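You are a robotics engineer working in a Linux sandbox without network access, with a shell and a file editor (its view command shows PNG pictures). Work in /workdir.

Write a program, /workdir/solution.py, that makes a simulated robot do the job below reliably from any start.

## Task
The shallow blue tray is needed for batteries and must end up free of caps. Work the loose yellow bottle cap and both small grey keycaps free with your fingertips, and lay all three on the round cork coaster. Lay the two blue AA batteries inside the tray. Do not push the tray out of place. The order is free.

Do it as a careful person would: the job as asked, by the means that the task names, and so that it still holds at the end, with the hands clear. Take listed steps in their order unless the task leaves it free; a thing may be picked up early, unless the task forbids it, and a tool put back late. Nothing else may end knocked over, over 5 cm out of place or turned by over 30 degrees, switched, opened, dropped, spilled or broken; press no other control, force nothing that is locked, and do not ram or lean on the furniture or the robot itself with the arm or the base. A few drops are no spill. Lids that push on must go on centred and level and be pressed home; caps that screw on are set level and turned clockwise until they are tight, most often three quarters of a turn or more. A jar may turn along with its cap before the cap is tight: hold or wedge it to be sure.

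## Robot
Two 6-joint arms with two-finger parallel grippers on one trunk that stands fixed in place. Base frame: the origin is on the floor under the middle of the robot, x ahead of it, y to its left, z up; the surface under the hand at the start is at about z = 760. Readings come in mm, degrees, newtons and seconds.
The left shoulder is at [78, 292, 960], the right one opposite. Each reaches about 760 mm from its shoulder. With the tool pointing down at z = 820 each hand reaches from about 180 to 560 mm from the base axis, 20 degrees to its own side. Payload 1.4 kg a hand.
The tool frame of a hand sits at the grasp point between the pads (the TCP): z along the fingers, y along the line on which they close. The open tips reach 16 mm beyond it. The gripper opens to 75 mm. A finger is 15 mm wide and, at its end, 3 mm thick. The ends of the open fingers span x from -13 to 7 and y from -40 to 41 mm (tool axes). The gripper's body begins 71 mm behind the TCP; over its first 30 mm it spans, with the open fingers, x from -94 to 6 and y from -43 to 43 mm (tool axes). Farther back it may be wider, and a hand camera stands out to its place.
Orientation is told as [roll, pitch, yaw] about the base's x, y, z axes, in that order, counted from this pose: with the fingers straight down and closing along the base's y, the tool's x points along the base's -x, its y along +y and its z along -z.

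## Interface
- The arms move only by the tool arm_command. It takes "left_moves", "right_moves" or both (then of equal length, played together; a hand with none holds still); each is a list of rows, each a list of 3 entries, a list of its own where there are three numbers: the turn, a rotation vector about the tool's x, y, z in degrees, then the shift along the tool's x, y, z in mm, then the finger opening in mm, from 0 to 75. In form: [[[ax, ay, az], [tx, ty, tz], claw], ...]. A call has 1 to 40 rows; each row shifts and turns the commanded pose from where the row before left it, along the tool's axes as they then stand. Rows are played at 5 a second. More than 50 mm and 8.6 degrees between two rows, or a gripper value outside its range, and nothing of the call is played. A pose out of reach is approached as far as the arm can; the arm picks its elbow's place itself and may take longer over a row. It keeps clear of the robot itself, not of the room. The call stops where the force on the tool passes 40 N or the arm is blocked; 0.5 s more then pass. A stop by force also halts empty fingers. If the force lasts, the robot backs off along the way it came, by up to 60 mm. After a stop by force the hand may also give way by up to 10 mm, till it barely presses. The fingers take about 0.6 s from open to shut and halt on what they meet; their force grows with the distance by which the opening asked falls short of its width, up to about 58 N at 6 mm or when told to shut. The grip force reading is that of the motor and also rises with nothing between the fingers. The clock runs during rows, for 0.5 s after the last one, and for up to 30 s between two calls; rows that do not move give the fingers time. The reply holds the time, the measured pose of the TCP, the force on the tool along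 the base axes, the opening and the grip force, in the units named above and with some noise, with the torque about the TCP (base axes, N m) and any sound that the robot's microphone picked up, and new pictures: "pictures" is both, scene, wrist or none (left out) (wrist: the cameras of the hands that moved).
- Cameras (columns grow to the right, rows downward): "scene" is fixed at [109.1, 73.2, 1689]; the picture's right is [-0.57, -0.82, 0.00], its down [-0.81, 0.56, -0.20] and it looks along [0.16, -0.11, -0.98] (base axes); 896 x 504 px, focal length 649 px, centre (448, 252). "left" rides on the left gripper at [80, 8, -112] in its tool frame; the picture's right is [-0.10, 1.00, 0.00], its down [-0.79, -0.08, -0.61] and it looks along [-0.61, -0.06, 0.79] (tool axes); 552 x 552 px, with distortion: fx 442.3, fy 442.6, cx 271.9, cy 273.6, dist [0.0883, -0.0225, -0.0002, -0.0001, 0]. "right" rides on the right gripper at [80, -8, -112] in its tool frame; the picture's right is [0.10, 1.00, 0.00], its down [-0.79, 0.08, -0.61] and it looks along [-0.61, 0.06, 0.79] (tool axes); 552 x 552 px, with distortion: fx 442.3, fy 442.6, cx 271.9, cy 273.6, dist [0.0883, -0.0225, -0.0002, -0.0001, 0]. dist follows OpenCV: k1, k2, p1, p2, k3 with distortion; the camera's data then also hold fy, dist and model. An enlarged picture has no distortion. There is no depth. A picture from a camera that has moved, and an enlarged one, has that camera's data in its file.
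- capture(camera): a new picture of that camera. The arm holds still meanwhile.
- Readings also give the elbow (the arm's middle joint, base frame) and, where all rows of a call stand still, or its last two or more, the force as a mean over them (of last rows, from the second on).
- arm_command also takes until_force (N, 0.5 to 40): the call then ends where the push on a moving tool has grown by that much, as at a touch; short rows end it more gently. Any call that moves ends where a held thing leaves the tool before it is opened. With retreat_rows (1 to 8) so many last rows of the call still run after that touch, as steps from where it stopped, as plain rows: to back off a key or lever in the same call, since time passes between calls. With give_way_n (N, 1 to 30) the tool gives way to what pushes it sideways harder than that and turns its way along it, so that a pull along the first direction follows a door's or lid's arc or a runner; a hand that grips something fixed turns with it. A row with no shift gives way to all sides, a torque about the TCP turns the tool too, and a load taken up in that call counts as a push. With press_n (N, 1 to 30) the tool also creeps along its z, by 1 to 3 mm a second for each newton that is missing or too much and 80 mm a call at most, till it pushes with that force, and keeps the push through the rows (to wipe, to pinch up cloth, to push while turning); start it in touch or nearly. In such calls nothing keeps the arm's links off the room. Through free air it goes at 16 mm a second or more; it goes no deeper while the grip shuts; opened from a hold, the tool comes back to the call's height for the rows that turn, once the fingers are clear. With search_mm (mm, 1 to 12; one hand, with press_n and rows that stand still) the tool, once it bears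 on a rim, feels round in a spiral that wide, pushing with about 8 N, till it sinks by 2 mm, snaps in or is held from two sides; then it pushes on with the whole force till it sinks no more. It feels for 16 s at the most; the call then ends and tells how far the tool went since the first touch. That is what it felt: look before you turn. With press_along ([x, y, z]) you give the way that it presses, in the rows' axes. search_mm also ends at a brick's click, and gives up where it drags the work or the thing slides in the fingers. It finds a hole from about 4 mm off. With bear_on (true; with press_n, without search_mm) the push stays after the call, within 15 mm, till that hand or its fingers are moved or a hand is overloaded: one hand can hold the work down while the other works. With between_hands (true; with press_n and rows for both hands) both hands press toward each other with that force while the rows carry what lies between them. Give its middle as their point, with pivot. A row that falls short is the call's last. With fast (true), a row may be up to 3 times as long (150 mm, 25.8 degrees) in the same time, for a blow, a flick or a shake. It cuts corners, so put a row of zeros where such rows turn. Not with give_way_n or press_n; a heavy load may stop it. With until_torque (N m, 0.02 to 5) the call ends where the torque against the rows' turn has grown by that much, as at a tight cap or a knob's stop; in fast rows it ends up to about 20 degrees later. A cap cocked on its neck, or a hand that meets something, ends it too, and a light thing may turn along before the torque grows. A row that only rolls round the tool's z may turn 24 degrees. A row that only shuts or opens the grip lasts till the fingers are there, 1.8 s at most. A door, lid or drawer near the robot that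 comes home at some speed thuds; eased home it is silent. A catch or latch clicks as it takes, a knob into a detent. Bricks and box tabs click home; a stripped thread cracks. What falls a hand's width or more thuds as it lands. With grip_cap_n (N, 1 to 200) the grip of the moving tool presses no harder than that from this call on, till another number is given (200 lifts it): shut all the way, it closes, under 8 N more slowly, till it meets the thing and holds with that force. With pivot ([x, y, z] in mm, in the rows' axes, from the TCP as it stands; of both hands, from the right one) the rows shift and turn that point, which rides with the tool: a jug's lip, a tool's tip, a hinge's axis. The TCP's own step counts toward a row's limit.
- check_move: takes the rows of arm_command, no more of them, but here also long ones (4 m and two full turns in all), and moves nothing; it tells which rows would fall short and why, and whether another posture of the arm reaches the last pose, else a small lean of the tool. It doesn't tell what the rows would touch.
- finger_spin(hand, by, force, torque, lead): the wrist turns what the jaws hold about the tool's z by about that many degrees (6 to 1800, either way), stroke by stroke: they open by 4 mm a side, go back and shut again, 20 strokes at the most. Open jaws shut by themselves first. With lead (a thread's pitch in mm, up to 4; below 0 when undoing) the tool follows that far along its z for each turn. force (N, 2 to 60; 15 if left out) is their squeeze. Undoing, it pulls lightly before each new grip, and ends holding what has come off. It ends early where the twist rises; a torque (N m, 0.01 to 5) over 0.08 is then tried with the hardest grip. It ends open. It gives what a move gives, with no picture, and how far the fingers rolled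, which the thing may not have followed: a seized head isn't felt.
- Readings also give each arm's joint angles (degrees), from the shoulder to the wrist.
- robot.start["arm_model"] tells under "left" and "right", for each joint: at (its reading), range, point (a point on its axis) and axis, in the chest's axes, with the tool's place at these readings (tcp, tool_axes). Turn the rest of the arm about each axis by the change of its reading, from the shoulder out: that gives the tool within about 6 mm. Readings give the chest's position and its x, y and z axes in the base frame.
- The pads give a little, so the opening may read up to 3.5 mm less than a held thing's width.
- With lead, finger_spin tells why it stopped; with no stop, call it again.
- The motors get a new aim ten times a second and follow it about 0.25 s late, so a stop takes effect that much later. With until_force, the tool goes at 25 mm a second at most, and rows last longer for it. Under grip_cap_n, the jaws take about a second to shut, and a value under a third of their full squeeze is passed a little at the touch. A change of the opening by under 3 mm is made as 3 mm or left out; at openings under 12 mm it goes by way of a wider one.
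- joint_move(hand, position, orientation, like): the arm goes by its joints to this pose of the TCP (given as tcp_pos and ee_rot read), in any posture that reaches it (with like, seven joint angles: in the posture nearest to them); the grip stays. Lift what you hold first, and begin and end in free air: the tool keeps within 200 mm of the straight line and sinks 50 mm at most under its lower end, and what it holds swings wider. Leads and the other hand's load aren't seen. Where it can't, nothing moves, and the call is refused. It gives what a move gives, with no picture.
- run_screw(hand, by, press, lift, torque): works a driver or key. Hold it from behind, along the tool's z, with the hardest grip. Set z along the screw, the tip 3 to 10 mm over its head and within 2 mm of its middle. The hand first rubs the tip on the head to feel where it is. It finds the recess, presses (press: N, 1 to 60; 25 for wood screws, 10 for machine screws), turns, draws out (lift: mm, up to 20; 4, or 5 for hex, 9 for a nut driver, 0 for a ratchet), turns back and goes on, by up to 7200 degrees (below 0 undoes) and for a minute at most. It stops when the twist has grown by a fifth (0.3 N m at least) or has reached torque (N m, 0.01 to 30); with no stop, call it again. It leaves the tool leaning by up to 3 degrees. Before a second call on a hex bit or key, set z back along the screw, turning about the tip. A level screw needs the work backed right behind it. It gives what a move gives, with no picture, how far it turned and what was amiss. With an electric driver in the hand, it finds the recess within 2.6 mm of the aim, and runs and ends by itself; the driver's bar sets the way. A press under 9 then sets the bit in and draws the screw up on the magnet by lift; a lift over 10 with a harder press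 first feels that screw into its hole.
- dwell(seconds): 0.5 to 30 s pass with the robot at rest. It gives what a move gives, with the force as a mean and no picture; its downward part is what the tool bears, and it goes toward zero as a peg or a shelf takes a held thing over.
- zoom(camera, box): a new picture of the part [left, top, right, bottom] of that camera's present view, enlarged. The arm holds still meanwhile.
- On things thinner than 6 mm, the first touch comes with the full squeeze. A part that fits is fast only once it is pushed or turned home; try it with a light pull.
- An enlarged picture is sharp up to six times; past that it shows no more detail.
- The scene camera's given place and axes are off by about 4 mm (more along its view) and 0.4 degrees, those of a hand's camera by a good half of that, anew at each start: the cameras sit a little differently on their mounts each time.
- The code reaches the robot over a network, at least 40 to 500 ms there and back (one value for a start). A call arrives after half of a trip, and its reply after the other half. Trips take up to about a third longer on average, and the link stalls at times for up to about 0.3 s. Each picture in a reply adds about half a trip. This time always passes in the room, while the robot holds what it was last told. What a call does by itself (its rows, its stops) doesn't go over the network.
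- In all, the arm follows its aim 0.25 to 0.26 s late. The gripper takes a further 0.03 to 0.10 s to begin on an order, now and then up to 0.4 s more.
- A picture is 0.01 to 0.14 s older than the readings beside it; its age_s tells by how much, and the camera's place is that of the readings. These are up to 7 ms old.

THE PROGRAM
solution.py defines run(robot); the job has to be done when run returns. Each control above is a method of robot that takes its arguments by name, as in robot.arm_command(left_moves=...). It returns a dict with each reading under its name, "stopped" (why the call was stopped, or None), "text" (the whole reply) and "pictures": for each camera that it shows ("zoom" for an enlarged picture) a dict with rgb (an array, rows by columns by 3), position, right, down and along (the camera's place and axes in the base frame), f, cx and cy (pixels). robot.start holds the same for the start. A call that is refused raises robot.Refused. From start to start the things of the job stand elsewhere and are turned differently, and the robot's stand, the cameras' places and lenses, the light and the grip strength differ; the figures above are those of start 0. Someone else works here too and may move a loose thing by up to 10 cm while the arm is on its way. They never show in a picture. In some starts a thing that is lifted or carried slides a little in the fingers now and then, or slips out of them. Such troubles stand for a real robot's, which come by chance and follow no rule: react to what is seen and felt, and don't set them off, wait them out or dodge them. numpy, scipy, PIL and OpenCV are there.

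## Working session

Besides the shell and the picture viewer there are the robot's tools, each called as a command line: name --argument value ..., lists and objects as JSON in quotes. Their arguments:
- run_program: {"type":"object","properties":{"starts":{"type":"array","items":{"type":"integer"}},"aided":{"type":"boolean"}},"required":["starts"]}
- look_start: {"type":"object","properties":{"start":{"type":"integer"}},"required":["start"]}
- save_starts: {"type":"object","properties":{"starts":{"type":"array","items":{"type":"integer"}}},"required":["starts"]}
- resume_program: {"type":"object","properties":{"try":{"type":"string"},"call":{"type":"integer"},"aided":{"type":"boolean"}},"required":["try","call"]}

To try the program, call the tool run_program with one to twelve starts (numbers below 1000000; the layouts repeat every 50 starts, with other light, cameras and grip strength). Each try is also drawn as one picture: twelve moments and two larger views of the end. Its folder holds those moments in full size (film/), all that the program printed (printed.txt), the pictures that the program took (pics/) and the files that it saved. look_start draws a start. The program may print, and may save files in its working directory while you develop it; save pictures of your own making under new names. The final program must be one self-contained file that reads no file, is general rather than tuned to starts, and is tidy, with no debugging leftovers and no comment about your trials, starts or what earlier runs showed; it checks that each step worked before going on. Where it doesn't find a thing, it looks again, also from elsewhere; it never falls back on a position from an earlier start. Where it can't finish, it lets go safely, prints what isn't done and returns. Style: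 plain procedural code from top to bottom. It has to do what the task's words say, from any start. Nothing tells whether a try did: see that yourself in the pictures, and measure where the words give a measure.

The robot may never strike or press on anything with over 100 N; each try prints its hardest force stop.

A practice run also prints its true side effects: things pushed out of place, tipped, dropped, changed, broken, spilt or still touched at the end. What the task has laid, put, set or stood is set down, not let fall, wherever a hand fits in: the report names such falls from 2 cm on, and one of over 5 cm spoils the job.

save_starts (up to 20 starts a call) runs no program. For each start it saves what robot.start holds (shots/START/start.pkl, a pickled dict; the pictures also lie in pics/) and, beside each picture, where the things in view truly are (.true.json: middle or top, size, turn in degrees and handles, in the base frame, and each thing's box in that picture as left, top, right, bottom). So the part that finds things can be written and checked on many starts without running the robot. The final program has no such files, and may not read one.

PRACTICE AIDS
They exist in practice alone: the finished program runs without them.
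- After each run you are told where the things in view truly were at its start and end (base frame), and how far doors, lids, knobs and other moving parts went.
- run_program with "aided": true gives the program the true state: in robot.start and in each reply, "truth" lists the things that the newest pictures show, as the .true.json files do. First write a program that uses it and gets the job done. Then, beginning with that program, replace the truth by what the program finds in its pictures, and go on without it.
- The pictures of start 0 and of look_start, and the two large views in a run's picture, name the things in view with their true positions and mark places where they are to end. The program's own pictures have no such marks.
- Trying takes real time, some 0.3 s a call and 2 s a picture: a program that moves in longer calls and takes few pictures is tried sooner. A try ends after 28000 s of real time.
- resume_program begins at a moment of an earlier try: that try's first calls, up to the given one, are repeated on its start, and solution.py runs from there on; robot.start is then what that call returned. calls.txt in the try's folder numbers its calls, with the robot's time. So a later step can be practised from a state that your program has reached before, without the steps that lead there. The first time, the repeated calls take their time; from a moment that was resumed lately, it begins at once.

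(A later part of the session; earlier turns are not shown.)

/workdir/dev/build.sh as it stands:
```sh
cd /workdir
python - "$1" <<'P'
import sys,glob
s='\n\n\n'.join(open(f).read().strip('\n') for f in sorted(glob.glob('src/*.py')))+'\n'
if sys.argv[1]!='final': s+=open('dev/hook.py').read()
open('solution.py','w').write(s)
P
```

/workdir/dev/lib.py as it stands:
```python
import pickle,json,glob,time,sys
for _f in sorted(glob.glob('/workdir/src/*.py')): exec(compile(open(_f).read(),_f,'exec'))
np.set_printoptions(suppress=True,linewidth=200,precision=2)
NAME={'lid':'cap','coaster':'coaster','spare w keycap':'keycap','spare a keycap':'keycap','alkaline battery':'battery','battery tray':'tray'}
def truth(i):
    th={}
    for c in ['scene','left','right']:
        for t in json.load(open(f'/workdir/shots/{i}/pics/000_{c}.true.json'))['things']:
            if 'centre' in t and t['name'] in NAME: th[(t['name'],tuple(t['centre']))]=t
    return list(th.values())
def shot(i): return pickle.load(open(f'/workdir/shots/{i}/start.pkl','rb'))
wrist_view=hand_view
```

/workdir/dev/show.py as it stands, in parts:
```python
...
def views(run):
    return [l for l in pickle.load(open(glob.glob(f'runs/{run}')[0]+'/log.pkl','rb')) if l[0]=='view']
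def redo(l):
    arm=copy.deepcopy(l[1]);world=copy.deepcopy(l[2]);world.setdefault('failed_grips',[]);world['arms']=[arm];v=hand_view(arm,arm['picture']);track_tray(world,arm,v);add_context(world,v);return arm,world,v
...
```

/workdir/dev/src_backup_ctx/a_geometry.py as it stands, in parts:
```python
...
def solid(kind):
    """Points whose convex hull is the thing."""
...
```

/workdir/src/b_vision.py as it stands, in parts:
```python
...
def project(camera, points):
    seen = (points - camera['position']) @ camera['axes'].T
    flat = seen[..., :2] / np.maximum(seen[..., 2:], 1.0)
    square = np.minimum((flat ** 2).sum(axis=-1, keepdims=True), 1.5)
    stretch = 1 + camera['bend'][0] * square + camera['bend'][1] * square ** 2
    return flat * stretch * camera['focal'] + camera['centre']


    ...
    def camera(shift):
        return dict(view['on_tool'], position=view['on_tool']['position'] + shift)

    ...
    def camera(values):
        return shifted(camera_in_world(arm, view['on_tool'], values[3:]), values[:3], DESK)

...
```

run_program --starts '[224,228,229,230,231,232,233,234]' --aided true

```text
start 224: the program ran to its end; ended at 289 s after 181 calls; force stops 0; side effects: none; picture: runs/027_start224/film.png
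truly, at the start (base frame, mm): lid middle [400.0, 25.0, 770.0], turned 180.0 degrees; coaster middle [346.0, 291.0, 763.0], turned -80.0 degrees; spare w keycap middle [415.0, 78.0, 768.0], turned 180.0 degrees; spare a keycap middle [385.0, 78.0, 768.0], turned 180.0 degrees; alkaline battery middle [409.0, -139.0, 767.0], turned 84.0 degrees; battery tray top [400.0, 50.0, 763.0], turned 180.0 degrees; alkaline battery middle [315.0, -160.0, 767.0], turned 155.0 degrees; battery tray middle [400.0, 50.0, 767.0], turned 180.0 degrees; teal memory stick middle [514.0, -60.0, 764.0], turned -108.0 degrees; orange memory stick middle [522.0, -23.0, 764.0], turned -76.0 degrees; light strip remote middle [540.0, -155.0, 765.0], turned 180.0 degrees; remote colour key middle [545.0, -157.0, 771.0], slid to -0.0 (shut 0.0, open 2.0); mobile phone middle [565.0, 87.0, 764.0], turned -156.0 degrees; remote power key middle [557.0, -126.0, 771.0], slid to -0.0 (shut 0.0, open 2.0)
truly, at the end (base frame, mm): lid middle [335.0, 310.0, 772.0], turned -90.0 degrees; coaster middle [346.0, 291.0, 763.0], turned -80.0 degrees; spare w keycap middle [334.0, 272.0, 770.0], turned -179.0 degrees; spare a keycap middle [368.0, 292.0, 770.0], turned 178.0 degrees; alkaline battery middle [400.0, 31.0, 771.0], turned 0.0 degrees; battery tray top [400.0, 50.0, 763.0], turned 180.0 degrees; alkaline battery middle [397.0, 74.0, 771.0], turned -180.0 degrees; battery tray middle [400.0, 50.0, 767.0], turned 180.0 degrees; remote dim key middle [532.0, -188.0, 771.0], slid to -0.0 (shut 0.0, open 2.0); remote colour key middle [545.0, -157.0, 771.0], slid to -0.0 (shut 0.0, open 2.0); light strip remote middle [540.0, -155.0, 765.0], turned 180.0 degrees; spare drive middle [559.0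, -443.0, 763.0], turned 22.0 degrees; teal memory stick middle [514.0, -60.0, 764.0], turned -108.0 degrees
truly, parts that move: remote colour key slides from 0 (shut) to 2 (open) mm: -0 at the start, -0 to -0 on the way, -0 at the end; remote power key slides from 0 (shut) to 2 (open) mm: -0 at the start, -0 to -0 on the way, -0 at the end; remote dim key slides from 0 (shut) to 2 (open) mm: -0 at the start, -0 to -0 on the way, -0 at the end
Done.

start 228: the program ran to its end; ended at 328 s after 184 calls; force stops 0; side effects: none; picture: runs/027_start228/film.png
truly, at the start (base frame, mm): lid middle [450.0, -25.0, 770.0], turned 180.0 degrees; coaster middle [324.0, 104.0, 763.0], turned 12.0 degrees; spare w keycap middle [465.0, 28.0, 768.0], turned 180.0 degrees; spare a keycap middle [435.0, 28.0, 768.0], turned 180.0 degrees; alkaline battery middle [485.0, -185.0, 767.0], turned -153.0 degrees; battery tray top [450.0, 0.0, 763.0], turned 180.0 degrees; alkaline battery middle [287.0, -100.0, 767.0], turned 124.0 degrees; battery tray middle [450.0, 0.0, 767.0], turned 180.0 degrees; mobile phone middle [615.0, 37.0, 764.0], turned -156.0 degrees; orange memory stick middle [572.0, -73.0, 764.0], turned -76.0 degrees; teal memory stick middle [564.0, -110.0, 764.0], turned -108.0 degrees; remote dim key middle [582.0, -238.0, 771.0], slid to -0.0 (shut 0.0, open 2.0); light strip remote middle [590.0, -205.0, 765.0], turned 180.0 degrees; remote colour key middle [595.0, -207.0, 771.0], slid to -0.0 (shut 0.0, open 2.0); remote power key middle [607.0, -177.0, 771.0], slid to -0.0 (shut 0.0, open 2.0); microfibre cloth middle [693.0, 345.0, 763.0], its own corners [[799.0, 480.0, 763.0], [561.0, 451.0, 763.0], [586.0, 210.0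, 764.0], [829.0, 238.0, 764.0]], 100% lying open
truly, at the end (base frame, mm): lid middle [315.0, 127.0, 772.0], turned -145.0 degrees; coaster middle [324.0, 104.0, 763.0], turned 12.0 degrees; spare w keycap middle [346.0, 109.0, 770.0], turned 150.0 degrees; spare a keycap middle [311.0, 84.0, 770.0], turned 143.0 degrees; alkaline battery middle [451.0, 21.0, 771.0], turned -180.0 degrees; battery tray top [450.0, 0.0, 763.0], turned 180.0 degrees; alkaline battery middle [451.0, -23.0, 771.0], turned -180.0 degrees; remote dim key middle [582.0, -238.0, 771.0], slid to -0.0 (shut 0.0, open 2.0); light strip remote middle [590.0, -205.0, 765.0], turned 180.0 degrees; remote colour key middle [595.0, -207.0, 771.0], slid to -0.0 (shut 0.0, open 2.0); battery tray middle [450.0, 0.0, 767.0], turned 180.0 degrees; teal memory stick middle [564.0, -110.0, 764.0], turned -108.0 degrees; remote power key middle [607.0, -177.0, 771.0], slid to -0.0 (shut 0.0, open 2.0)
truly, parts that move: remote dim key slides from 0 (shut) to 2 (open) mm: -0 at the start, -0 to -0 on the way, -0 at the end; remote colour key slides from 0 (shut) to 2 (open) mm: -0 at the start, -0 to -0 on the way, -0 at the end; remote power key slides from 0 (shut) to 2 (open) mm: -0 at the start, -0 to -0 on the way, -0 at the end
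Done.

start 229: the program ran to its end; ended at 314 s after 184 calls; force stops 0; side effects: none; picture: runs/027_start229/film.png
truly, at the start (base frame, mm): lid middle [500.0, -75.0, 770.0], turned 180.0 degrees; coaster middle [456.0, 154.0, 763.0], turned -37.0 degrees; spare w keycap middle [515.0, -22.0, 768.0], turned 180.0 degrees; spare a keycap middle [485.0, -22.0, 768.0], turned 180.0 degrees; alkaline battery middle [561.0, -295.0, 767.0], turned -51.0 degrees; battery tray top [500.0, -50.0, 763.0], turned 180.0 degrees; alkaline battery middle [323.0, -216.0, 767.0], turned 108.0 degrees; battery tray middle [500.0, -50.0, 767.0], turned 180.0 degrees; teal memory stick middle [614.0, -160.0, 764.0], turned -108.0 degrees; orange memory stick middle [622.0, -123.0, 764.0], turned -76.0 degrees; remote dim key middle [632.0, -288.0, 771.0], slid to -0.0 (shut 0.0, open 2.0); light strip remote middle [640.0, -255.0, 765.0], turned 180.0 degrees; remote colour key middle [645.0, -257.0, 771.0], slid to -0.0 (shut 0.0, open 2.0); remote power key middle [657.0, -227.0, 771.0], slid to -0.0 (shut 0.0, open 2.0); mobile phone middle [665.0, -13.0, 764.0], turned -156.0 degrees
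truly, at the end (base frame, mm): lid middle [448.0, 175.0, 772.0], turned -139.0 degrees; coaster middle [456.0, 154.0, 763.0], turned -37.0 degrees; spare w keycap middle [441.0, 136.0, 770.0], turned 173.0 degrees; spare a keycap middle [479.0, 156.0, 770.0], turned 165.0 degrees; alkaline battery middle [498.0, -24.0, 771.0], turned 0.0 degrees; battery tray top [500.0, -47.0, 763.0], turned 180.0 degrees; alkaline battery middle [497.0, -71.0, 771.0], turned -179.0 degrees; battery tray middle [500.0, -47.0, 767.0], turned 180.0 degrees
truly, parts that move: remote dim key slides from 0 (shut) to 2 (open) mm: -0 at the start, -0 to -0 on the way, -0 at the end; remote colour key slides from 0 (shut) to 2 (open) mm: -0 at the start, -0 to -0 on the way, -0 at the end; remote power key slides from 0 (shut) to 2 (open) mm: -0 at the start, -0 to -0 on the way, -0 at the end; spray bottle trigger turns from 0 (shut) to 20 (open) degrees: -0 at the start, -0 to -0 on the way, -0 at the end
Done.

start 230: the program ran to its end; ended at 324 s after 160 calls; force stops 0; side effects: none; picture: runs/027_start230/film.png
truly, at the start (base frame, mm): lid middle [450.0, 25.0, 770.0], turned 180.0 degrees; coaster middle [382.0, 201.0, 763.0], turned -158.0 degrees; spare w keycap middle [465.0, 78.0, 768.0], turned 180.0 degrees; spare a keycap middle [435.0, 78.0, 768.0], turned 180.0 degrees; alkaline battery middle [488.0, -144.0, 767.0], turned -170.0 degrees; battery tray top [450.0, 50.0, 763.0], turned 180.0 degrees; alkaline battery middle [348.0, -112.0, 767.0], turned -104.0 degrees; battery tray middle [450.0, 50.0, 767.0], turned 180.0 degrees; remote dim key middle [582.0, -188.0, 771.0], slid to -0.0 (shut 0.0, open 2.0); teal memory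 stick middle [564.0, -60.0, 764.0], turned -108.0 degrees; light strip remote middle [590.0, -155.0, 765.0], turned 180.0 degrees; remote colour key middle [595.0, -157.0, 771.0], slid to -0.0 (shut 0.0, open 2.0); remote power key middle [607.0, -127.0, 771.0], slid to -0.0 (shut 0.0, open 2.0); orange memory stick middle [572.0, -23.0, 764.0], turned -76.0 degrees; mobile phone middle [615.0, 87.0, 764.0], turned -156.0 degrees; wireless charging pad middle [722.0, -100.0, 764.0], turned 180.0 degrees
truly, at the end (base frame, mm): lid middle [368.0, 221.0, 772.0], turned -97.0 degrees; coaster middle [382.0, 201.0, 763.0], turned -158.0 degrees; spare w keycap middle [370.0, 180.0, 770.0], turned 178.0 degrees; spare a keycap middle [406.0, 203.0, 770.0], turned 155.0 degrees; alkaline battery middle [450.0, 67.0, 771.0], turned -180.0 degrees; battery tray top [450.0, 50.0, 763.0], turned 180.0 degrees; alkaline battery middle [449.0, 28.0, 771.0], turned -179.0 degrees; battery tray middle [450.0, 50.0, 767.0], turned 180.0 degrees; remote dim key middle [582.0, -188.0, 771.0], slid to -0.0 (shut 0.0, open 2.0); light strip remote middle [590.0, -155.0, 765.0], turned 180.0 degrees; remote colour key middle [595.0, -157.0, 771.0], slid to -0.0 (shut 0.0, open 2.0)
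truly, parts that move: remote dim key slides from 0 (shut) to 2 (open) mm: -0 at the start, -0 to -0 on the way, -0 at the end; remote colour key slides from 0 (shut) to 2 (open) mm: -0 at the start, -0 to -0 on the way, -0 at the end; remote power key slides from 0 (shut) to 2 (open) mm: -0 at the start, -0 to -0 on the way, -0 at the end
Done.

start 231: the program ran to its end; ended at 277 s after 164 calls; force stops 0; side effects: none; picture: runs/027_start231/film.png
truly, at the start (base frame, mm): lid middle [500.0, -25.0, 770.0], turned 180.0 degrees; coaster middle [471.0, 218.0, 763.0], turned -97.0 degrees; spare w keycap middle [515.0, 28.0, 768.0], turned 180.0 degrees; spare a keycap middle [485.0, 28.0, 768.0], turned 180.0 degrees; alkaline battery middle [524.0, -100.0, 767.0], turned 42.0 degrees; battery tray top [500.0, 0.0, 763.0], turned 180.0 degrees; alkaline battery middle [410.0, -153.0, 767.0], turned 130.0 degrees; battery tray middle [500.0, 0.0, 767.0], turned 180.0 degrees; teal memory stick middle [614.0, -110.0, 764.0], turned -108.0 degrees; remote dim key middle [632.0, -238.0, 771.0], slid to -0.0 (shut 0.0, open 2.0); light strip remote middle [640.0, -205.0, 765.0], turned 180.0 degrees; remote colour key middle [645.0, -207.0, 771.0], slid to -0.0 (shut 0.0, open 2.0); orange memory stick middle [622.0, -73.0, 764.0], turned -76.0 degrees; remote power key middle [657.0, -177.0, 771.0], slid to -0.0 (shut 0.0, open 2.0); mobile phone middle [665.0, 37.0, 764.0], turned -156.0 degrees; microfibre cloth middle [743.0, 345.0, 763.0], its own corners [[849.0, 480.0, 763.0], [611.0, 451.0, 763.0], [636.0, 210.0, 764.0], [879.0, 238.0, 764.0]], 100% lying open
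truly, at the end (base frame, mm): lid middle [455.0, 236.0, 772.0], turned -109.0 degrees; coaster middle [471.0, 218.0, 763.0], turned -97.0 degrees; spare w keycap middle [491.0, 222.0, 770.0], turned 169.0 degrees; spare a keycap middle [458.0, 199.0, 770.0], turned 125.0 degrees; alkaline battery middle [500.0, 20.0, 771.0], turned 0.0 degrees; battery tray top [500.0, 0.0, 763.0], turned 180.0 degrees; alkaline battery middle [500.0, -22.0, 771.0], turned 180.0 degrees
truly, parts that move: remote dim key slides from 0 (shut) to 2 (open) mm: -0 at the start, -0 to -0 on the way, -0 at the end; remote colour key slides from 0 (shut) to 2 (open) mm: -0 at the start, -0 to -0 on the way, -0 at the end; remote power key slides from 0 (shut) to 2 (open) mm: -0 at the start, -0 to -0 on the way, -0 at the end
Done.

start 232: the program ran to its end; ended at 296 s after 166 calls; force stops 0; side effects: none; picture: runs/027_start232/film.png
truly, at the start (base frame, mm): lid middle [500.0, -25.0, 770.0], turned -180.0 degrees; coaster middle [507.0, 143.0, 763.0], turned 166.0 degrees; spare w keycap middle [515.0, 28.0, 768.0], turned -180.0 degrees; spare a keycap middle [485.0, 28.0, 768.0], turned -180.0 degrees; alkaline battery middle [415.0, -73.0, 767.0], turned -167.0 degrees; battery tray top [500.0, 0.0, 763.0], turned -180.0 degrees; alkaline battery middle [383.0, -252.0, 767.0], turned -136.0 degrees; battery tray middle [500.0, 0.0, 767.0], turned -180.0 degrees; mobile phone middle [665.0, 37.0, 764.0], turned -156.0 degrees; orange memory stick middle [622.0, -72.0, 764.0], turned -76.0 degrees; teal memory stick middle [614.0, -110.0, 764.0], turned -108.0 degrees; remote dim key middle [632.0, -237.0, 771.0], slid to -0.0 (shut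 0.0, open 2.0); light strip remote middle [640.0, -205.0, 765.0], turned -180.0 degrees; remote colour key middle [645.0, -207.0, 771.0], slid to -0.0 (shut 0.0, open 2.0); remote power key middle [657.0, -176.0, 771.0], slid to -0.0 (shut 0.0, open 2.0)
truly, at the end (base frame, mm): lid middle [519.0, 165.0, 772.0], turned -119.0 degrees; coaster middle [507.0, 143.0, 763.0], turned 165.0 degrees; spare w keycap middle [484.0, 143.0, 770.0], turned 159.0 degrees; spare a keycap middle [519.0, 124.0, 770.0], turned 160.0 degrees; alkaline battery middle [499.0, -32.0, 771.0], turned 180.0 degrees; battery tray top [500.0, 0.0, 763.0], turned -180.0 degrees; alkaline battery middle [500.0, 21.0, 771.0], turned 180.0 degrees
truly, parts that move: remote dim key slides from 0 (shut) to 2 (open) mm: -0 at the start, -0 to -0 on the way, -0 at the end; remote colour key slides from 0 (shut) to 2 (open) mm: -0 at the start, -0 to -0 on the way, -0 at the end; remote power key slides from 0 (shut) to 2 (open) mm: -0 at the start, -0 to -0 on the way, -0 at the end
Done.

start 233: the program ran to its end; ended at 280 s after 165 calls; force stops 0; side effects: none; picture: runs/027_start233/film.png
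truly, at the start (base frame, mm): lid middle [450.0, -75.0, 770.0], turned 180.0 degrees; coaster middle [439.0, 104.0, 763.0], turned 86.0 degrees; spare w keycap middle [465.0, -22.0, 768.0], turned 180.0 degrees; spare a keycap middle [435.0, -22.0, 768.0], turned 180.0 degrees; alkaline battery middle [485.0, -148.0, 767.0], turned -128.0 degrees; battery tray top [450.0, -50.0, 763.0], turned 180.0 degrees; alkaline battery middle [369.0, -348.0, 767.0], turned 162.0 degrees; battery tray middle [450.0, -50.0, 767.0], turned 180.0 degrees; teal memory stick middle [564.0, -160.0, 764.0], turned -108.0 degrees; remote dim key middle [582.0, -288.0, 771.0], slid to -0.0 (shut 0.0, open 2.0); orange memory stick middle [572.0, -123.0, 764.0], turned -76.0 degrees; light strip remote middle [590.0, -255.0, 765.0], turned 180.0 degrees; remote colour key middle [595.0, -257.0, 771.0], slid to -0.0 (shut 0.0, open 2.0); remote power key middle [607.0, -227.0, 771.0], slid to -0.0 (shut 0.0, open 2.0); mobile phone middle [615.0, -13.0, 764.0], turned -156.0 degrees; wireless charging pad middle [722.0, -200.0, 764.0], turned 180.0 degrees
truly, at the end (base frame, mm): lid middle [428.0, 127.0, 772.0], turned -116.0 degrees; coaster middle [439.0, 104.0, 763.0], turned 86.0 degrees; spare w keycap middle [430.0, 83.0, 770.0], turned 152.0 degrees; spare a keycap middle [465.0, 105.0, 770.0], turned 151.0 degrees; alkaline battery middle [451.0, -26.0, 771.0], turned -179.0 degrees; battery tray top [453.0, -50.0, 763.0], turned -179.0 degrees; alkaline battery middle [452.0, -75.0, 771.0], turned -179.0 degrees; battery tray middle [453.0, -50.0, 767.0], turned -179.0 degrees; remote dim key middle [582.0, -288.0, 771.0], slid to -0.0 (shut 0.0, open 2.0); light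 strip remote middle [590.0, -255.0, 765.0], turned 180.0 degrees; remote colour key middle [595.0, -257.0, 771.0], slid to -0.0 (shut 0.0, open 2.0); teal memory stick middle [564.0, -160.0, 764.0], turned -108.0 degrees; remote power key middle [607.0, -227.0, 771.0], slid to -0.0 (shut 0.0, open 2.0)
truly, parts that move: remote dim key slides from 0 (shut) to 2 (open) mm: -0 at the start, -0 to -0 on the way, -0 at the end; remote colour key slides from 0 (shut) to 2 (open) mm: -0 at the start, -0 to -0 on the way, -0 at the end; remote power key slides from 0 (shut) to 2 (open) mm: -0 at the start, -0 to -0 on the way, -0 at the end
Done.

start 234: the program ran to its end; ended at 289 s after 182 calls; force stops 0; side effects: none; picture: runs/027_start234/film.png
truly, at the start (base frame, mm): lid middle [400.0, -75.0, 770.0], turned 180.0 degrees; coaster middle [342.0, 184.0, 763.0], turned 53.0 degrees; spare w keycap middle [415.0, -22.0, 768.0], turned 180.0 degrees; spare a keycap middle [385.0, -22.0, 768.0], turned 180.0 degrees; alkaline battery middle [423.0, -147.0, 767.0], turned -37.0 degrees; battery tray top [400.0, -50.0, 763.0], turned 180.0 degrees; alkaline battery middle [412.0, -327.0, 767.0], turned 83.0 degrees; battery tray middle [400.0, -50.0, 767.0], turned 180.0 degrees; teal memory stick middle [514.0, -160.0, 764.0], turned -108.0 degrees; orange memory stick middle [522.0, -123.0, 764.0], turned -76.0 degrees; light strip remote middle [540.0, -255.0, 765.0], turned 180.0 degrees; remote colour key middle [545.0, -257.0, 771.0], slid to -0.0 (shut 0.0, open 2.0); remote power key middle [557.0, -226.0, 771.0], slid to -0.0 (shut 0.0, open 2.0); mobile phone middle [565.0, -13.0, 764.0], turned -156.0 degrees; wireless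 charging pad middle [672.0, -200.0, 764.0], turned 180.0 degrees; microfibre cloth middle [643.0, 295.0, 763.0], its own corners [[749.0, 430.0, 763.0], [511.0, 401.0, 763.0], [536.0, 160.0, 764.0], [779.0, 188.0, 764.0]], 100% lying open
truly, at the end (base frame, mm): lid middle [329.0, 205.0, 772.0], turned -112.0 degrees; coaster middle [342.0, 184.0, 763.0], turned 53.0 degrees; spare w keycap middle [331.0, 165.0, 770.0], turned 157.0 degrees; spare a keycap middle [365.0, 186.0, 770.0], turned 157.0 degrees; alkaline battery middle [399.0, -26.0, 771.0], turned 0.0 degrees; battery tray top [400.0, -50.0, 763.0], turned 180.0 degrees; alkaline battery middle [398.0, -70.0, 771.0], turned -180.0 degrees; remote dim key middle [532.0, -288.0, 771.0], slid to -0.0 (shut 0.0, open 2.0); battery tray middle [400.0, -50.0, 767.0], turned 180.0 degrees; light strip remote middle [540.0, -255.0, 765.0], turned 180.0 degrees; remote colour key middle [545.0, -257.0, 771.0], slid to -0.0 (shut 0.0, open 2.0); teal memory stick middle [514.0, -160.0, 764.0], turned -108.0 degrees; remote power key middle [557.0, -226.0, 771.0], slid to -0.0 (shut 0.0, open 2.0); orange memory stick middle [522.0, -123.0, 764.0], turned -76.0 degrees
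truly, parts that move: remote colour key slides from 0 (shut) to 2 (open) mm: -0 at the start, -0 to -0 on the way, -0 at the end; remote power key slides from 0 (shut) to 2 (open) mm: -0 at the start, -0 to -0 on the way, -0 at the end; remote dim key slides from 0 (shut) to 2 (open) mm: -0 at the start, -0 to -0 on the way, -0 at the end
Done.
```

```bash
cd /workdir && bash dev/build.sh final && export OMP_NUM_THREADS=1 OPENBLAS_NUM_THREADS=1 && python dev/sm.py '027*'
```

```text
027:224 V29 | capl5 g30.9/8.6 r30.9/12.2 i | keyl5 g14.3/9.9 r23.9/10.3 g15.6/7.5 r15.6/10.5 i | keyl19 g15.1/9.0 r15.1/10.9 i | batr12 g13.5/-0.5 r13.5/8.7 i | batr5 g13.5/-0.9 r13.5/5.5 i i
027:228 V36 | capl19 g30.8/11.4 r30.8/15.8 i | keyl12 g15.0/8.3 r15.0/11.9 i | keyl19 g16.4/6.3 r16.2/9.9 i | batr19 g13.6/-0.7 i r13.6/7.4 i | batr5 g13.6/0.3 r13.6/8.8 i | batr19 X@33 i i i
027:229 V38 | capl33 g30.9/7.9 r30.9/11.3 i i | keyl26 g16.7/5.6 r16.7/9.2 i | keyl33 g16.7/5.7 r16.7/9.7 i | batr19 g13.8/-0.2 r13.6/5.7 i | batr12 g13.6/-1.2 r13.6/5.1 i i tray@37[1, 2, 0]
027:230 V31 | capl5 g30.8/7.6 r30.8/10.8 i | keyl5 g15.6/7.3 r15.6/10.7 i | keyl19 g15.6/7.7 r15.6/11.0 i | batr26 X@22 | batr26 g13.4/1.3 r13.4/6.6 i | batr12 g13.6/-0.5 r13.6/9.3 i i
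027:231 V31 | capl26 g30.7/9.9 r30.7/13.0 i | keyl19 g16.5/6.0 r16.5/10.2 i | keyl12 g16.2/7.3 r16.2/9.6 i | batr26 g13.6/-0.1 r13.6/7.2 i | batr19 g13.6/-0.7 i r13.6/10.3 i i
027:232 V34 | capl26 X@10 i | capl26 g30.8/9.7 r30.8/14.1 i | keyl12 g14.7/8.9 r21.7/9.5 g16.0/8.5 r16.0/12.3 i | keyl19 g16.6/5.6 r16.6/11.1 i | batr26 g13.4/-1.1 r13.4/8.4 i | batr19 g13.7/-0.4 r13.7/6.9 i i i
027:233 V33 | capl26 g30.9/5.2 r30.9/10.0 i | keyl12 g13.6/10.5 r21.8/12.8 g16.3/6.2 r16.3/10.6 i i | keyl19 g15.0/8.5 r15.0/12.2 i | batr5 g13.6/-4.3 r13.6/8.1 i | batr5 X@27 i | batr5 g13.6/-1.9 r13.6/5.6 i i tray@11[3, -1, 1]
027:234 V32 | capl12 g31.0/9.7 r31.0/12.5 i | keyl5 g13.2/11.2 r24.2/11.8 g16.3/6.3 r16.3/9.3 i | keyl19 g15.2/8.2 r15.2/11.8 i | batr5 X@21 i | batr5 g13.6/1.6 r13.6/7.2 i | batr5 X@27 | batr5 g13.6/-1.9 r13.6/6.7 i i
```

```bash
cd /workdir && echo 229; awk '/ V35 /,/ V38 /' runs/027_start229/dev.txt | cut -c1-200; echo 233; awk '/ V8 /,/ V12 /' runs/027_start233/dev.txt | cut -c1-200;  echo 228; awk '/ V31 /,0' runs/027_start228/dev.txt | cut -c1-200
```

```text
229
 V35 r - tra[507,-49,0] coa[464,156,-1] bat[332,-215,-71]* cap[456,178,-1] key[486,158,-18] key[449,139,-7] bat[505,-25,1]
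  150 t273 move r [ 331.8 -214.2  797.8] err [-0.5  0.5 -0.4] F [-0.4, -1.0, 2.1] w 26.5
  151 t274 move r [ 331.8 -214.2  793.8] err [ 0.5 -0.5 -0.7] F [-0.2, 0.6, 1.3] w 26.5
  152 t275 move r [ 331.8 -214.2  787.8] err [-0.1  0.6 -0.1] F [0.6, 1.1, 1.7] w 26.5
  153 t276 move r [ 331.8 -214.2  783.8] err [-0.3 -0.5 -0.7] F [0.9, 0.5, 1.8] w 26.5
  154 t277 move r [ 331.8 -214.2  780.8] err [ 1.3  0.3 -0.2] F [-1.9, -1.2, 0.7] w 26.5
  155 t278 move r [ 331.8 -214.2  777.8] err [ 0.6  0.1 -0.3] F [0.2, 0.0, 1.9] w 26.5
  156 t279 move r [ 331.8 -214.2  774.8] err [-0.5 -0.1  0.9] F [-2.1, -1.2, 1.8] w 26.5
  157 t280 move r [ 331.8 -214.2  771.8] err [-0.5 -0.3  3.7] F [-0.5, 0.0, 5.6] w 26.5
  fingers 0.0 -> 13.6 13.8 shift [-0.2  0.3  0.2] tips -1.2
  159 t285 move r [ 331.1 -214.1  801.7] err [2.2 0.1 2.5] F [-0.5, 0.0, -2.9] w 13.6
< take True
> lay
  160 t290 move r [505.3 -70.6 810.4] err [ 0.7 -2.1  0.7] F [-9.0, -5.0, 0.4] w 13.6
 V36 r G tra[505,-47,0]* coa[461,157,-1] cap[453,179,-1] key[483,160,-17] key[446,140,-7] bat[503,-24,0]*
  162 t293 move r [502.4 -69.  801.4] err [ 0.7 -0.1 -0.4] F [-1.5, -1.6, 0.1] w 13.6
  163 t294 move r [502.4 -69.  797.4] err [0.1 0.2 0.2] F [-3.2, -1.7, 1.9] w 13.6
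  164 t295 move r [502.4 -69.  791.4] err [-0.   0.5  1.1] F [1.9, 1.2, 0.6] w 13.6
  165 t296 move r [502.4 -69.  787.4] err [-0.2  0.7  0.6] F [0.1, 0.0, 1.5] w 13.6
  166 t297 move r [502.4 -69.  784.4] err [-1.9 -0.7 -2.5] F [-4.5, -2.4, -0.2] w 13.6
  fingers 21.4 -> 21.6 0.0 shift [1.1 0.8 0.1] tips 5.1
  168 t302 move r [501.7 -68.9 811.9] err [-0.  -0.1 -0.8] F [3.5, 1.0, -1.4] w 21.6
< lay True
> inspect battery
  169 t304 move r [474.1 -84.7 897. ] err [-1.4 -0.1  0.4] F [3.1, 1.2, -0.2] w 74.5
 V37 r G tra[506,-45,0]* coa[462,160,-1] cap[453,181,-1] key[484,162,-17] key[447,142,-7] bat[504,-22,2]* bat[503,-70,0]*
< inspect None
> inspect coaster
  171 t308 move r [ 230. -310.  980.] err [-0.7  1.2 -1.6] F [0.5, 0.3, -1.0] w 74.5
  172 t310 move l [452.5 162.7 900.7] err [ 1.4 -3.  -2.1] F [-7.1, 2.9, -2.0] w 74.6
 V38 l - tra[506,-45,0] coa[457,154,0]* cap[450,176,0]* key[480,156,73]* key[443,137,-7]* bat[504,-22,2] bat[503,-70,0]
233
 V8 r - bat[486,-153,52] tra[452,-53,-1] cap[452,-79,0] key[439,-25,0] key[468,-26,-1] coa[445,100,0] bat[376,-351,-18]*
> take cap left yaw -90 lean 26 open 43.5 merit 5.2
  24 t50 move r [ 230. -310.  980.] err [ 1.  -0.6  0.6] F [2.0, -0.7, 1.2] w 75.1
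  25 t54 move l [451.6 -75.  841.5] err [ 0.7 -0.  -1.3] F [-5.0, 3.1, 0.6] w 43.9
 V9 l G bat[487,-156,53]* tra[453,-56,-1]* cap[452,-82,0]* key[439,-28,0] key[469,-29,-1] coa[445,97,0] bat[379,-354,-18]
  27 t57 move l [452.5 -77.8 824. ] err [-2.3  1.5 -2.4] F [0.1, 0.9, 1.3] w 43.9
  28 t58 move l [452.5 -77.8 806.5] err [-1.   1.2 -0.2] F [-1.8, 1.7, 1.9] w 43.9
 V10 l G bat[487,-156,53] tra[453,-56,-1]* cap[453,-82,0]* key[439,-28,0] key[469,-29,-1] coa[444,97,1] bat[380,-355,-18]
  30 t61 move l [452.7 -77.9 803.5] err [-1.3  0.9 -1.7] F [-6.3, 5.3, 0.8] w 43.9
  31 t62 move l [452.7 -77.9 799.5] err [ 0.1 -0.6  1.8] F [0.5, -2.5, 0.7] w 43.9
  32 t63 move l [452.7 -77.9 793.5] err [-1.3  1.  -2.4] F [-0.4, 0.0, 1.9] w 43.9
  33 t64 move l [452.7 -77.9 789.5] err [-1.3  0.3  0.3] F [-4.5, 3.3, 1.3] w 43.9
  34 t65 move l [452.7 -77.9 786.5] err [ 1.2 -1.8  1.9] F [-5.2, 3.1, 0.7] w 43.9
  35 t66 move l [452.7 -77.9 783.5] err [ 0.3 -1.  -1.8] F [2.9, -1.7, 1.5] w 43.9
  fingers 0.0 -> 30.9 11.1 shift [-0.7 -0.6  0.5] tips 5.2
  37 t72 move l [452.4 -79.5 808.2] err [ 1.3 -1.  -2.5] F [4.7, -4.2, -1.9] w 30.9
< take True
> lay
  38 t75 move l [430.6 118.1 812.9] err [ 0.6 -1.4 -0.6] F [3.9, -1.7, -0.3] w 30.9
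 V11 l - bat[487,-156,53] tra[453,-56,-1] key[439,-28,0] key[469,-29,-1] coa[448,100,0]* bat[380,-355,-18]
  40 t77 move l [434.7 121.  803.9] err [-0.9 -0.5 -1.4] F [-1.6, 0.0, 1.6] w 30.9
  41 t78 move l [434.7 121.  799.9] err [-1.7 -0.2 -2.1] F [-3.2, 0.9, 1.4] w 30.9
  42 t79 move l [434.7 121.  793.9] err [1.2 0.1 1.4] F [-1.7, -0.3, 2.3] w 30.9
  43 t80 move l [434.7 121.  789.9] err [ 0.9 -1.   0.8] F [0.3, 0.8, 1.6] w 30.9
  44 t81 move l [434.7 121.  786.9] err [ 0.4 -0.9 -0. ] F [0.9, -0.2, 0.8] w 30.9
  fingers 38.5 -> 38.1 0.1 shift [0.2 0.1 0.2] tips 10.0
  46 t86 move l [435.3 120.2 812.1] err [ 2.7 -1.5  2. ] F [0.0, -0.9, -2.6] w 38.1
< lay True
> inspect cap
  47 t87 move l [428.4 123.2 900.7] err [ 0.8 -1.5  0.8] F [-1.6, 1.2, 0.1] w 75.1
 V12 l - bat[487,-156,53] tra[453,-56,-1] key[440,-24,1]* key[469,-29,-1] coa[444,100,0]* bat[380,-355,-18] cap[433,125,0]*
228
 V31 l G coa[344,107,0]* cap[336,129,0]* key[332,87,53]* key[367,112,-31]* tra[450,-14,89]* bat[471,24,1]*
< inspect None
  153 t297 move l [407.6   6.2 945.3] err [-4.3  2.5 -3.5] F [-4.4, 3.1, -1.6] w 75.0
 V32 l G coa[349,104,0] cap[340,127,0] key[337,84,53] key[371,109,-30] tra[456,-16,90]* bat[476,22,1]? bat[476,-22,-2]*
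> take battery right yaw 1 lean 19 open 26.4 merit 5.4
  155 t307 move l [230. 310. 980.] err [-2.  -1.6 -0.4] F [3.1, -1.0, 2.2] w 75.0
  156 t310 move r [473.6  21.6 839.6] err [ 7.2 -2.6 -0.6] F [2.5, 2.8, 0.2] w 26.0
 V33 r - coa[349,104,0] cap[340,127,0] key[337,84,53] key[371,109,-30] tra[456,-16,90] bat[476,22,1]? bat[476,-22,-2]?
< take False
> let_go
< let_go None
> inspect battery
  158 t314 move r [450.3   1.8 897. ] err [-0.4 -2.1 -4.3] F [4.5, 4.7, 0.0] w 74.4
 V34 r G coa[349,104,0] cap[340,127,0] key[337,84,53] key[371,109,-30] tra[441,-1,0]* bat[443,21,0]*
< inspect None
> inspect battery
  160 t317 move r [448.6 -40.  897. ] err [-1.5 -2.8 -2.6] F [9.8, 6.7, 0.5] w 74.4
 V35 r G coa[349,104,0] cap[340,127,0] key[337,85,53] key[371,109,-30] tra[441,0,0]* bat[443,21,0]* bat[443,-23,0]*
< inspect None
> inspect coaster
  162 t322 move r [ 230. -310.  980.] err [-0.9 -1.1  1.3] F [3.5, 0.8, 2.1] w 74.4
  163 t324 move l [350.7 103.3 901. ] err [ 2.5  0.9 -1.4] F [-7.8, 4.8, -1.2] w 75.0
 V36 l G coa[346,105,0]* cap[337,127,0]* key[333,85,53]* key[368,110,59]* tra[471,-1,-1]* bat[473,21,0] bat[473,-24,0]
< inspect None
> let_go
< let_go None
  165 t328 move l [230. 310. 980.] err [ 1.  -1.3  0.9] F [2.3, -0.1, 0.0] w 75.0
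> let_go
< let_go None
```

```bash
cd /workdir && grep -E '^ V|^>' runs/027_start228/dev.txt | cut -c1-170; cat dev/show.py
```

```text
> leads tray
 V0 r G tra[445,5,-2]*
 V1 r G tra[431,21,88]*
 V2 r G tra[443,0,0]* coa[316,104,0]* cap[443,-25,0]* key[458,29,1]* key[428,29,0]*
 V3 r G tra[442,1,0]* coa[316,105,0] cap[443,-24,0]* key[458,29,88]* key[428,29,0]*
 V4 l G coa[316,105,0] tra[467,0,0]*
 V5 l G coa[319,108,0] tra[470,2,1]* cap[471,-23,0]* key[455,30,1]* key[485,31,2]*
 V6 l G coa[321,108,-1] tra[472,1,0]* cap[472,-25,0]* key[457,29,0]* key[487,28,1]*
> leads battery
 V7 r - coa[321,108,-1] tra[472,1,0] cap[472,-25,0] key[457,29,0] key[487,28,1] bat[477,-187,27]*
 V8 r - coa[321,108,-1] tra[472,1,0] cap[472,-25,0] key[457,29,0] key[487,28,1] bat[477,-187,27] bat[280,-101,-56]*
> take cap left yaw -70 lean 19 open 43.5 merit 5.4
 V9 l G coa[324,106,-1] tra[473,-2,-1]* cap[473,-27,0]* key[458,26,0] key[489,25,0] bat[477,-190,27] bat[280,-103,-56]
 V10 l G coa[323,105,-1] tra[472,-3,-1]* cap[472,-28,0]* key[458,25,0] key[488,25,-1]* bat[476,-191,27] bat[280,-104,-56]
> lay
 V11 l - coa[343,106,0]* tra[472,-3,-1] key[458,25,0] key[488,25,-1] bat[476,-191,27] bat[280,-104,-56]
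 V12 l - coa[344,106,0]* tra[472,-3,-1] key[458,25,0] key[488,25,-1] bat[476,-191,27] bat[280,-104,-56]
> inspect cap
 V13 l - coa[343,107,0]* tra[472,-3,-1] key[458,25,0] key[488,25,-1] bat[476,-191,27] bat[280,-104,-56] cap[334,130,0]*
> take keycap left yaw -0 lean 12 open 25.0 merit 5.6
 V14 l G coa[343,109,0] tra[473,-1,0]* key[459,27,-1]* key[489,27,-1]* bat[477,-190,27] bat[281,-102,-56] cap[334,132,0]
 V15 l G coa[344,110,0] tra[474,1,0]* key[459,29,-2]* key[490,29,-1] bat[479,-188,27] bat[282,-101,-56] cap[334,133,0]
> lay
 V16 l - coa[344,104,0]* tra[474,1,0] key[490,29,-1] bat[479,-188,27] bat[282,-101,-56] cap[335,127,0]*
> inspect keycap
 V17 l - coa[344,105,0]* tra[474,1,0] key[490,29,-1] bat[479,-188,27] bat[282,-101,-56] cap[336,128,0]* key[332,86,53]*
> take keycap left yaw -1 lean 19 open 24.0 merit 4.9
 V18 l G coa[346,105,0] tra[475,1,0]* key[491,29,-1]* bat[481,-188,27] bat[284,-102,-56] cap[337,128,0] key[333,86,53]
 V19 l G coa[345,106,0] tra[474,1,0]* key[490,29,-1]* bat[479,-187,27] bat[283,-101,-56] cap[336,129,0] key[332,86,53]
> lay
 V20 l - coa[345,108,0]* tra[474,1,0] bat[479,-187,27] bat[283,-101,-56] cap[336,130,0]* key[332,87,53]*
> inspect keycap
 V21 l - coa[344,107,0]* tra[474,1,0] bat[479,-187,27] bat[283,-101,-56] cap[335,129,0]* key[332,87,52]* key[366,112,59]*
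> take battery right yaw 27 lean 19 open 26.4 merit 5.4
 V22 r - coa[344,107,0] tra[474,1,0] bat[477,-185,27]* bat[283,-101,-56] cap[335,129,0] key[332,87,52] key[366,112,59]
 V23 r - coa[344,107,0] tra[474,1,0] bat[476,-187,28]* bat[283,-101,-56] cap[335,129,0] key[332,87,52] key[366,112,59]
> lay
 V24 r - coa[344,107,0] tra[474,1,0]? bat[283,-101,-56] cap[335,129,0] key[332,87,52] key[366,112,59]
> inspect tray
 V25 r G coa[344,107,0] bat[283,-101,-56] cap[335,129,0] key[332,87,52] key[366,112,59] tra[443,0,0]*
 V26 r G coa[343,109,0] bat[281,-98,-56] cap[334,131,0] key[330,89,52] key[365,114,59] tra[442,2,0]*
> inspect battery
 V27 r G coa[344,108,0] bat[282,-99,-56] cap[336,130,0] key[339,111,59]* key[367,112,59]? tra[443,0,0]* bat[444,22,0]*
> take battery right yaw -56 lean 5 open 26.4 merit 5.8
 V28 r - coa[344,108,0] bat[280,-101,-56]* cap[336,130,0] key[339,111,59] key[367,112,59]? tra[443,0,0] bat[444,22,0]
 V29 r - coa[344,108,0] bat[280,-100,-55]* cap[336,130,0] key[339,111,59] key[367,112,59]? tra[443,0,0] bat[444,22,0]
> lay
 V30 r G coa[343,106,0] cap[334,129,0] key[337,110,59] key[365,111,59]? tra[441,-1,0]* bat[443,20,0]*
> inspect keycap
 V31 l G coa[344,107,0]* cap[336,129,0]* key[332,87,53]* key[367,112,-31]* tra[450,-14,89]* bat[471,24,1]*
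 V32 l G coa[349,104,0] cap[340,127,0] key[337,84,53] key[371,109,-30] tra[456,-16,90]* bat[476,22,1]? bat[476,-22,-2]*
> take battery right yaw 1 lean 19 open 26.4 merit 5.4
 V33 r - coa[349,104,0] cap[340,127,0] key[337,84,53] key[371,109,-30] tra[456,-16,90] bat[476,22,1]? bat[476,-22,-2]?
> let_go
> inspect battery
 V34 r G coa[349,104,0] cap[340,127,0] key[337,84,53] key[371,109,-30] tra[441,-1,0]* bat[443,21,0]*
> inspect battery
 V35 r G coa[349,104,0] cap[340,127,0] key[337,85,53] key[371,109,-30] tra[441,0,0]* bat[443,21,0]* bat[443,-23,0]*
> inspect coaster
 V36 l G coa[346,105,0]* cap[337,127,0]* key[333,85,53]* key[368,110,59]* tra[471,-1,-1]* bat[473,21,0] bat[473,-24,0]
> let_go
> let_go
exec(open('dev/lib.py').read())
import copy,os;ROUGH=os.environ.get('R')
# usage: show.py run:view ... ; redraws the survey of these views
def views(run):
    return [l for l in pickle.load(open(glob.glob(f'runs/{run}')[0]+'/log.pkl','rb')) if l[0]=='view']
def redo(l):
    arm=copy.deepcopy(l[1]);world=copy.deepcopy(l[2]);world.setdefault('failed_grips',[]);world['arms']=[arm];v=hand_view(arm,arm['picture']);track_tray(world,arm,v);add_context(world,v);return arm,world,v
if __name__=='__main__':
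    o=[];C={}
    for a in sys.argv[1:]:
        run,k=a.split(':');C.setdefault(run,None);C[run]=C[run] or views(run);arm,world,v=redo(C[run][int(k)])
        im=np.clip(v['sharp']*1.1,0,255).astype(np.uint8)[:400].copy();im[cv2.Canny((v['clear'][:400]*255).astype(np.uint8),50,100)>0]=(90,90,255);txt=[]
        for kind in('coaster','battery','cap','keycap'):
            for t in measure(world,v,kind)+[dict(t,quality=0) for t in spot(v,kind) if apart(t['pose'],v['middle'])<40 and kind!='coaster' and ROUGH]:
                z=FLOOR[t.get('rests_on','desk')];P=to_world(t['pose'],solid(kind) if kind!='coaster' else contour(kind,6),z)
                cv2.polylines(im,[cv2.convexHull(project(v['camera'],P).round().astype(np.int32))],True,(255,0,0) if t['quality']>.6 else (255,255,255),1)
                txt.append(f"{kind[:3]}{np.round(t['pose']).astype(int).tolist()} q{t['quality']:.2f} s{t['score']:.2f} a{t['alone']:.2f} v{t['seen']:.2f}")
        cv2.putText(im,a[-12:],(5,395),0,.5,(255,255,255),1);o.append(im);print(a,'; '.join(txt))
    while len(o)%3:o.append(o[0]*0)
    cv2.imwrite('dev/v.png',np.vstack([np.hstack(o[k:k+3]) for k in range(0,len(o),3)])[:,:,::-1])
```

```bash
cd /workdir && export OMP_NUM_THREADS=1 OPENBLAS_NUM_THREADS=1 && cat dev/lib.py && cat > dev/showtray.py <<'P'
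exec(open('dev/show.py').read().split("if __name__")[0])
o=[];C={}
_f=fit_outline
def fit_outline(view,likeness,camera,outline,guess,spread,reaches):
    r=_f(view,likeness,camera,outline,guess,spread,reaches)
    if len(guess)==9:
        print('   fit',np.round(guess[:3]),'->',np.round(r[0][:3]),'hits',r[2],'share %.2f'%r[3],'surprise %.1f'%np.linalg.norm(np.linalg.solve(spread[3:,3:],r[0][3:]-guess[3:])),np.round(r[0][3:],1))
        F.append((camera(r[0]),r[3]))
    return r
for a in sys.argv[1:]:
    run,k=a.split(':');C.setdefault(run,None);C[run]=C[run] or views(run);F=[];print(a);arm,world,v=redo(C[run][int(k)])
    im=np.clip(v['sharp']*1.1,0,255).astype(np.uint8)[:420].copy();im[cv2.Canny((v['clear'][:420]*255).astype(np.uint8),50,100)>0]=(90,90,255)
    for (cam,s),col in zip(F,[(255,0,0),(0,255,0),(255,255,0),(255,0,255),(0,255,255)]*3):
        cv2.polylines(im,[cv2.convexHull(project(cam,solid('tray')).round().astype(np.int32))],True,col,1)
    cv2.putText(im,a[-12:],(5,395),0,.5,(255,255,255),1);o.append(im)
while len(o)%3:o.append(o[0]*0)
cv2.imwrite('dev/v.png',np.vstack([np.hstack(o[k:k+3]) for k in range(0,len(o),3)])[:,:,::-1])
P
python dev/showtray.py 027_start228:0 027_start228:1 027_start228:2 027_start228:24 027_start228:31 027_start228:32
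```

```text
import pickle,json,glob,time,sys
for _f in sorted(glob.glob('/workdir/src/*.py')): exec(compile(open(_f).read(),_f,'exec'))
np.set_printoptions(suppress=True,linewidth=200,precision=2)
NAME={'lid':'cap','coaster':'coaster','spare w keycap':'keycap','spare a keycap':'keycap','alkaline battery':'battery','battery tray':'tray'}
def truth(i):
    th={}
    for c in ['scene','left','right']:
        for t in json.load(open(f'/workdir/shots/{i}/pics/000_{c}.true.json'))['things']:
            if 'centre' in t and t['name'] in NAME: th[(t['name'],tuple(t['centre']))]=t
    return list(th.values())
def shot(i): return pickle.load(open(f'/workdir/shots/{i}/start.pkl','rb'))
wrist_view=hand_view
027_start228:0
   fit [460.  17.   0.] -> [445.   5.  -2.] hits 97 share 1.00 surprise 1.8 [ 0.   0.5 -1.   3.  -0.  -0. ]
   fit [460.  17.  90.] -> [430.  13.  90.] hits 75 share 0.73 surprise 2.4 [ 0.1  1.4 -0.3  1.2  1.4 -0.8]
027_start228:1
   fit [448.   7.   0.] -> [444.   6.  -2.] hits 101 share 1.00 surprise 1.3 [-0.   0.6 -1.1  3.1 -0.2 -0.2]
   fit [448.   7.  90.] -> [431.  21.  88.] hits 75 share 0.74 surprise 0.8 [-0.2  0.6 -1.2  3.2  0.2 -0.2]
027_start228:2
   fit [431.  21.  88.] -> [430.  19.  90.] hits 77 share 0.56 surprise 1.5 [-0.2  0.4 -1.   3.   0.7 -1.4]
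   fit [444.   7.   0.] -> [443.  -0.   0.] hits 113 share 1.00 surprise 2.6 [ 0.   0.3 -0.4  2.8  0.6 -1.9]
   fit [444.   7.  90.] -> [430.  19.  90.] hits 77 share 0.56 surprise 1.6 [-0.2  0.5 -1.   3.1  0.7 -2. ]
027_start228:24
   fit [474.   1.  -0.] -> [466.   1.  -0.] hits 71 share 0.39 surprise 0.3 [-0.2  0.6 -0.5  2.5  0.1 -1.8]
027_start228:31
   fit [441.  -1.  -0.] -> [449.   1.   0.] hits 22 share 0.37 surprise 0.6 [-0.2 -0.6  0.7 -5.5 -0.3 -0.2]
   fit [470.   0.   0.] -> [470.  -0.  -1.] hits 66 share 1.00 surprise 1.3 [-0.3 -0.5  0.3 -5.4 -0.3 -0.3]
   fit [470.   0.  90.] -> [450. -14.  89.] hits 50 share 0.94 surprise 0.4 [-0.4 -0.8  1.  -5.7 -0.3 -0.1]
027_start228:32
   fit [450. -14.  89.] -> [456. -16.  90.] hits 69 share 0.75 surprise 0.5 [-0.3 -0.9  1.2 -5.7 -0.3 -0.1]
```

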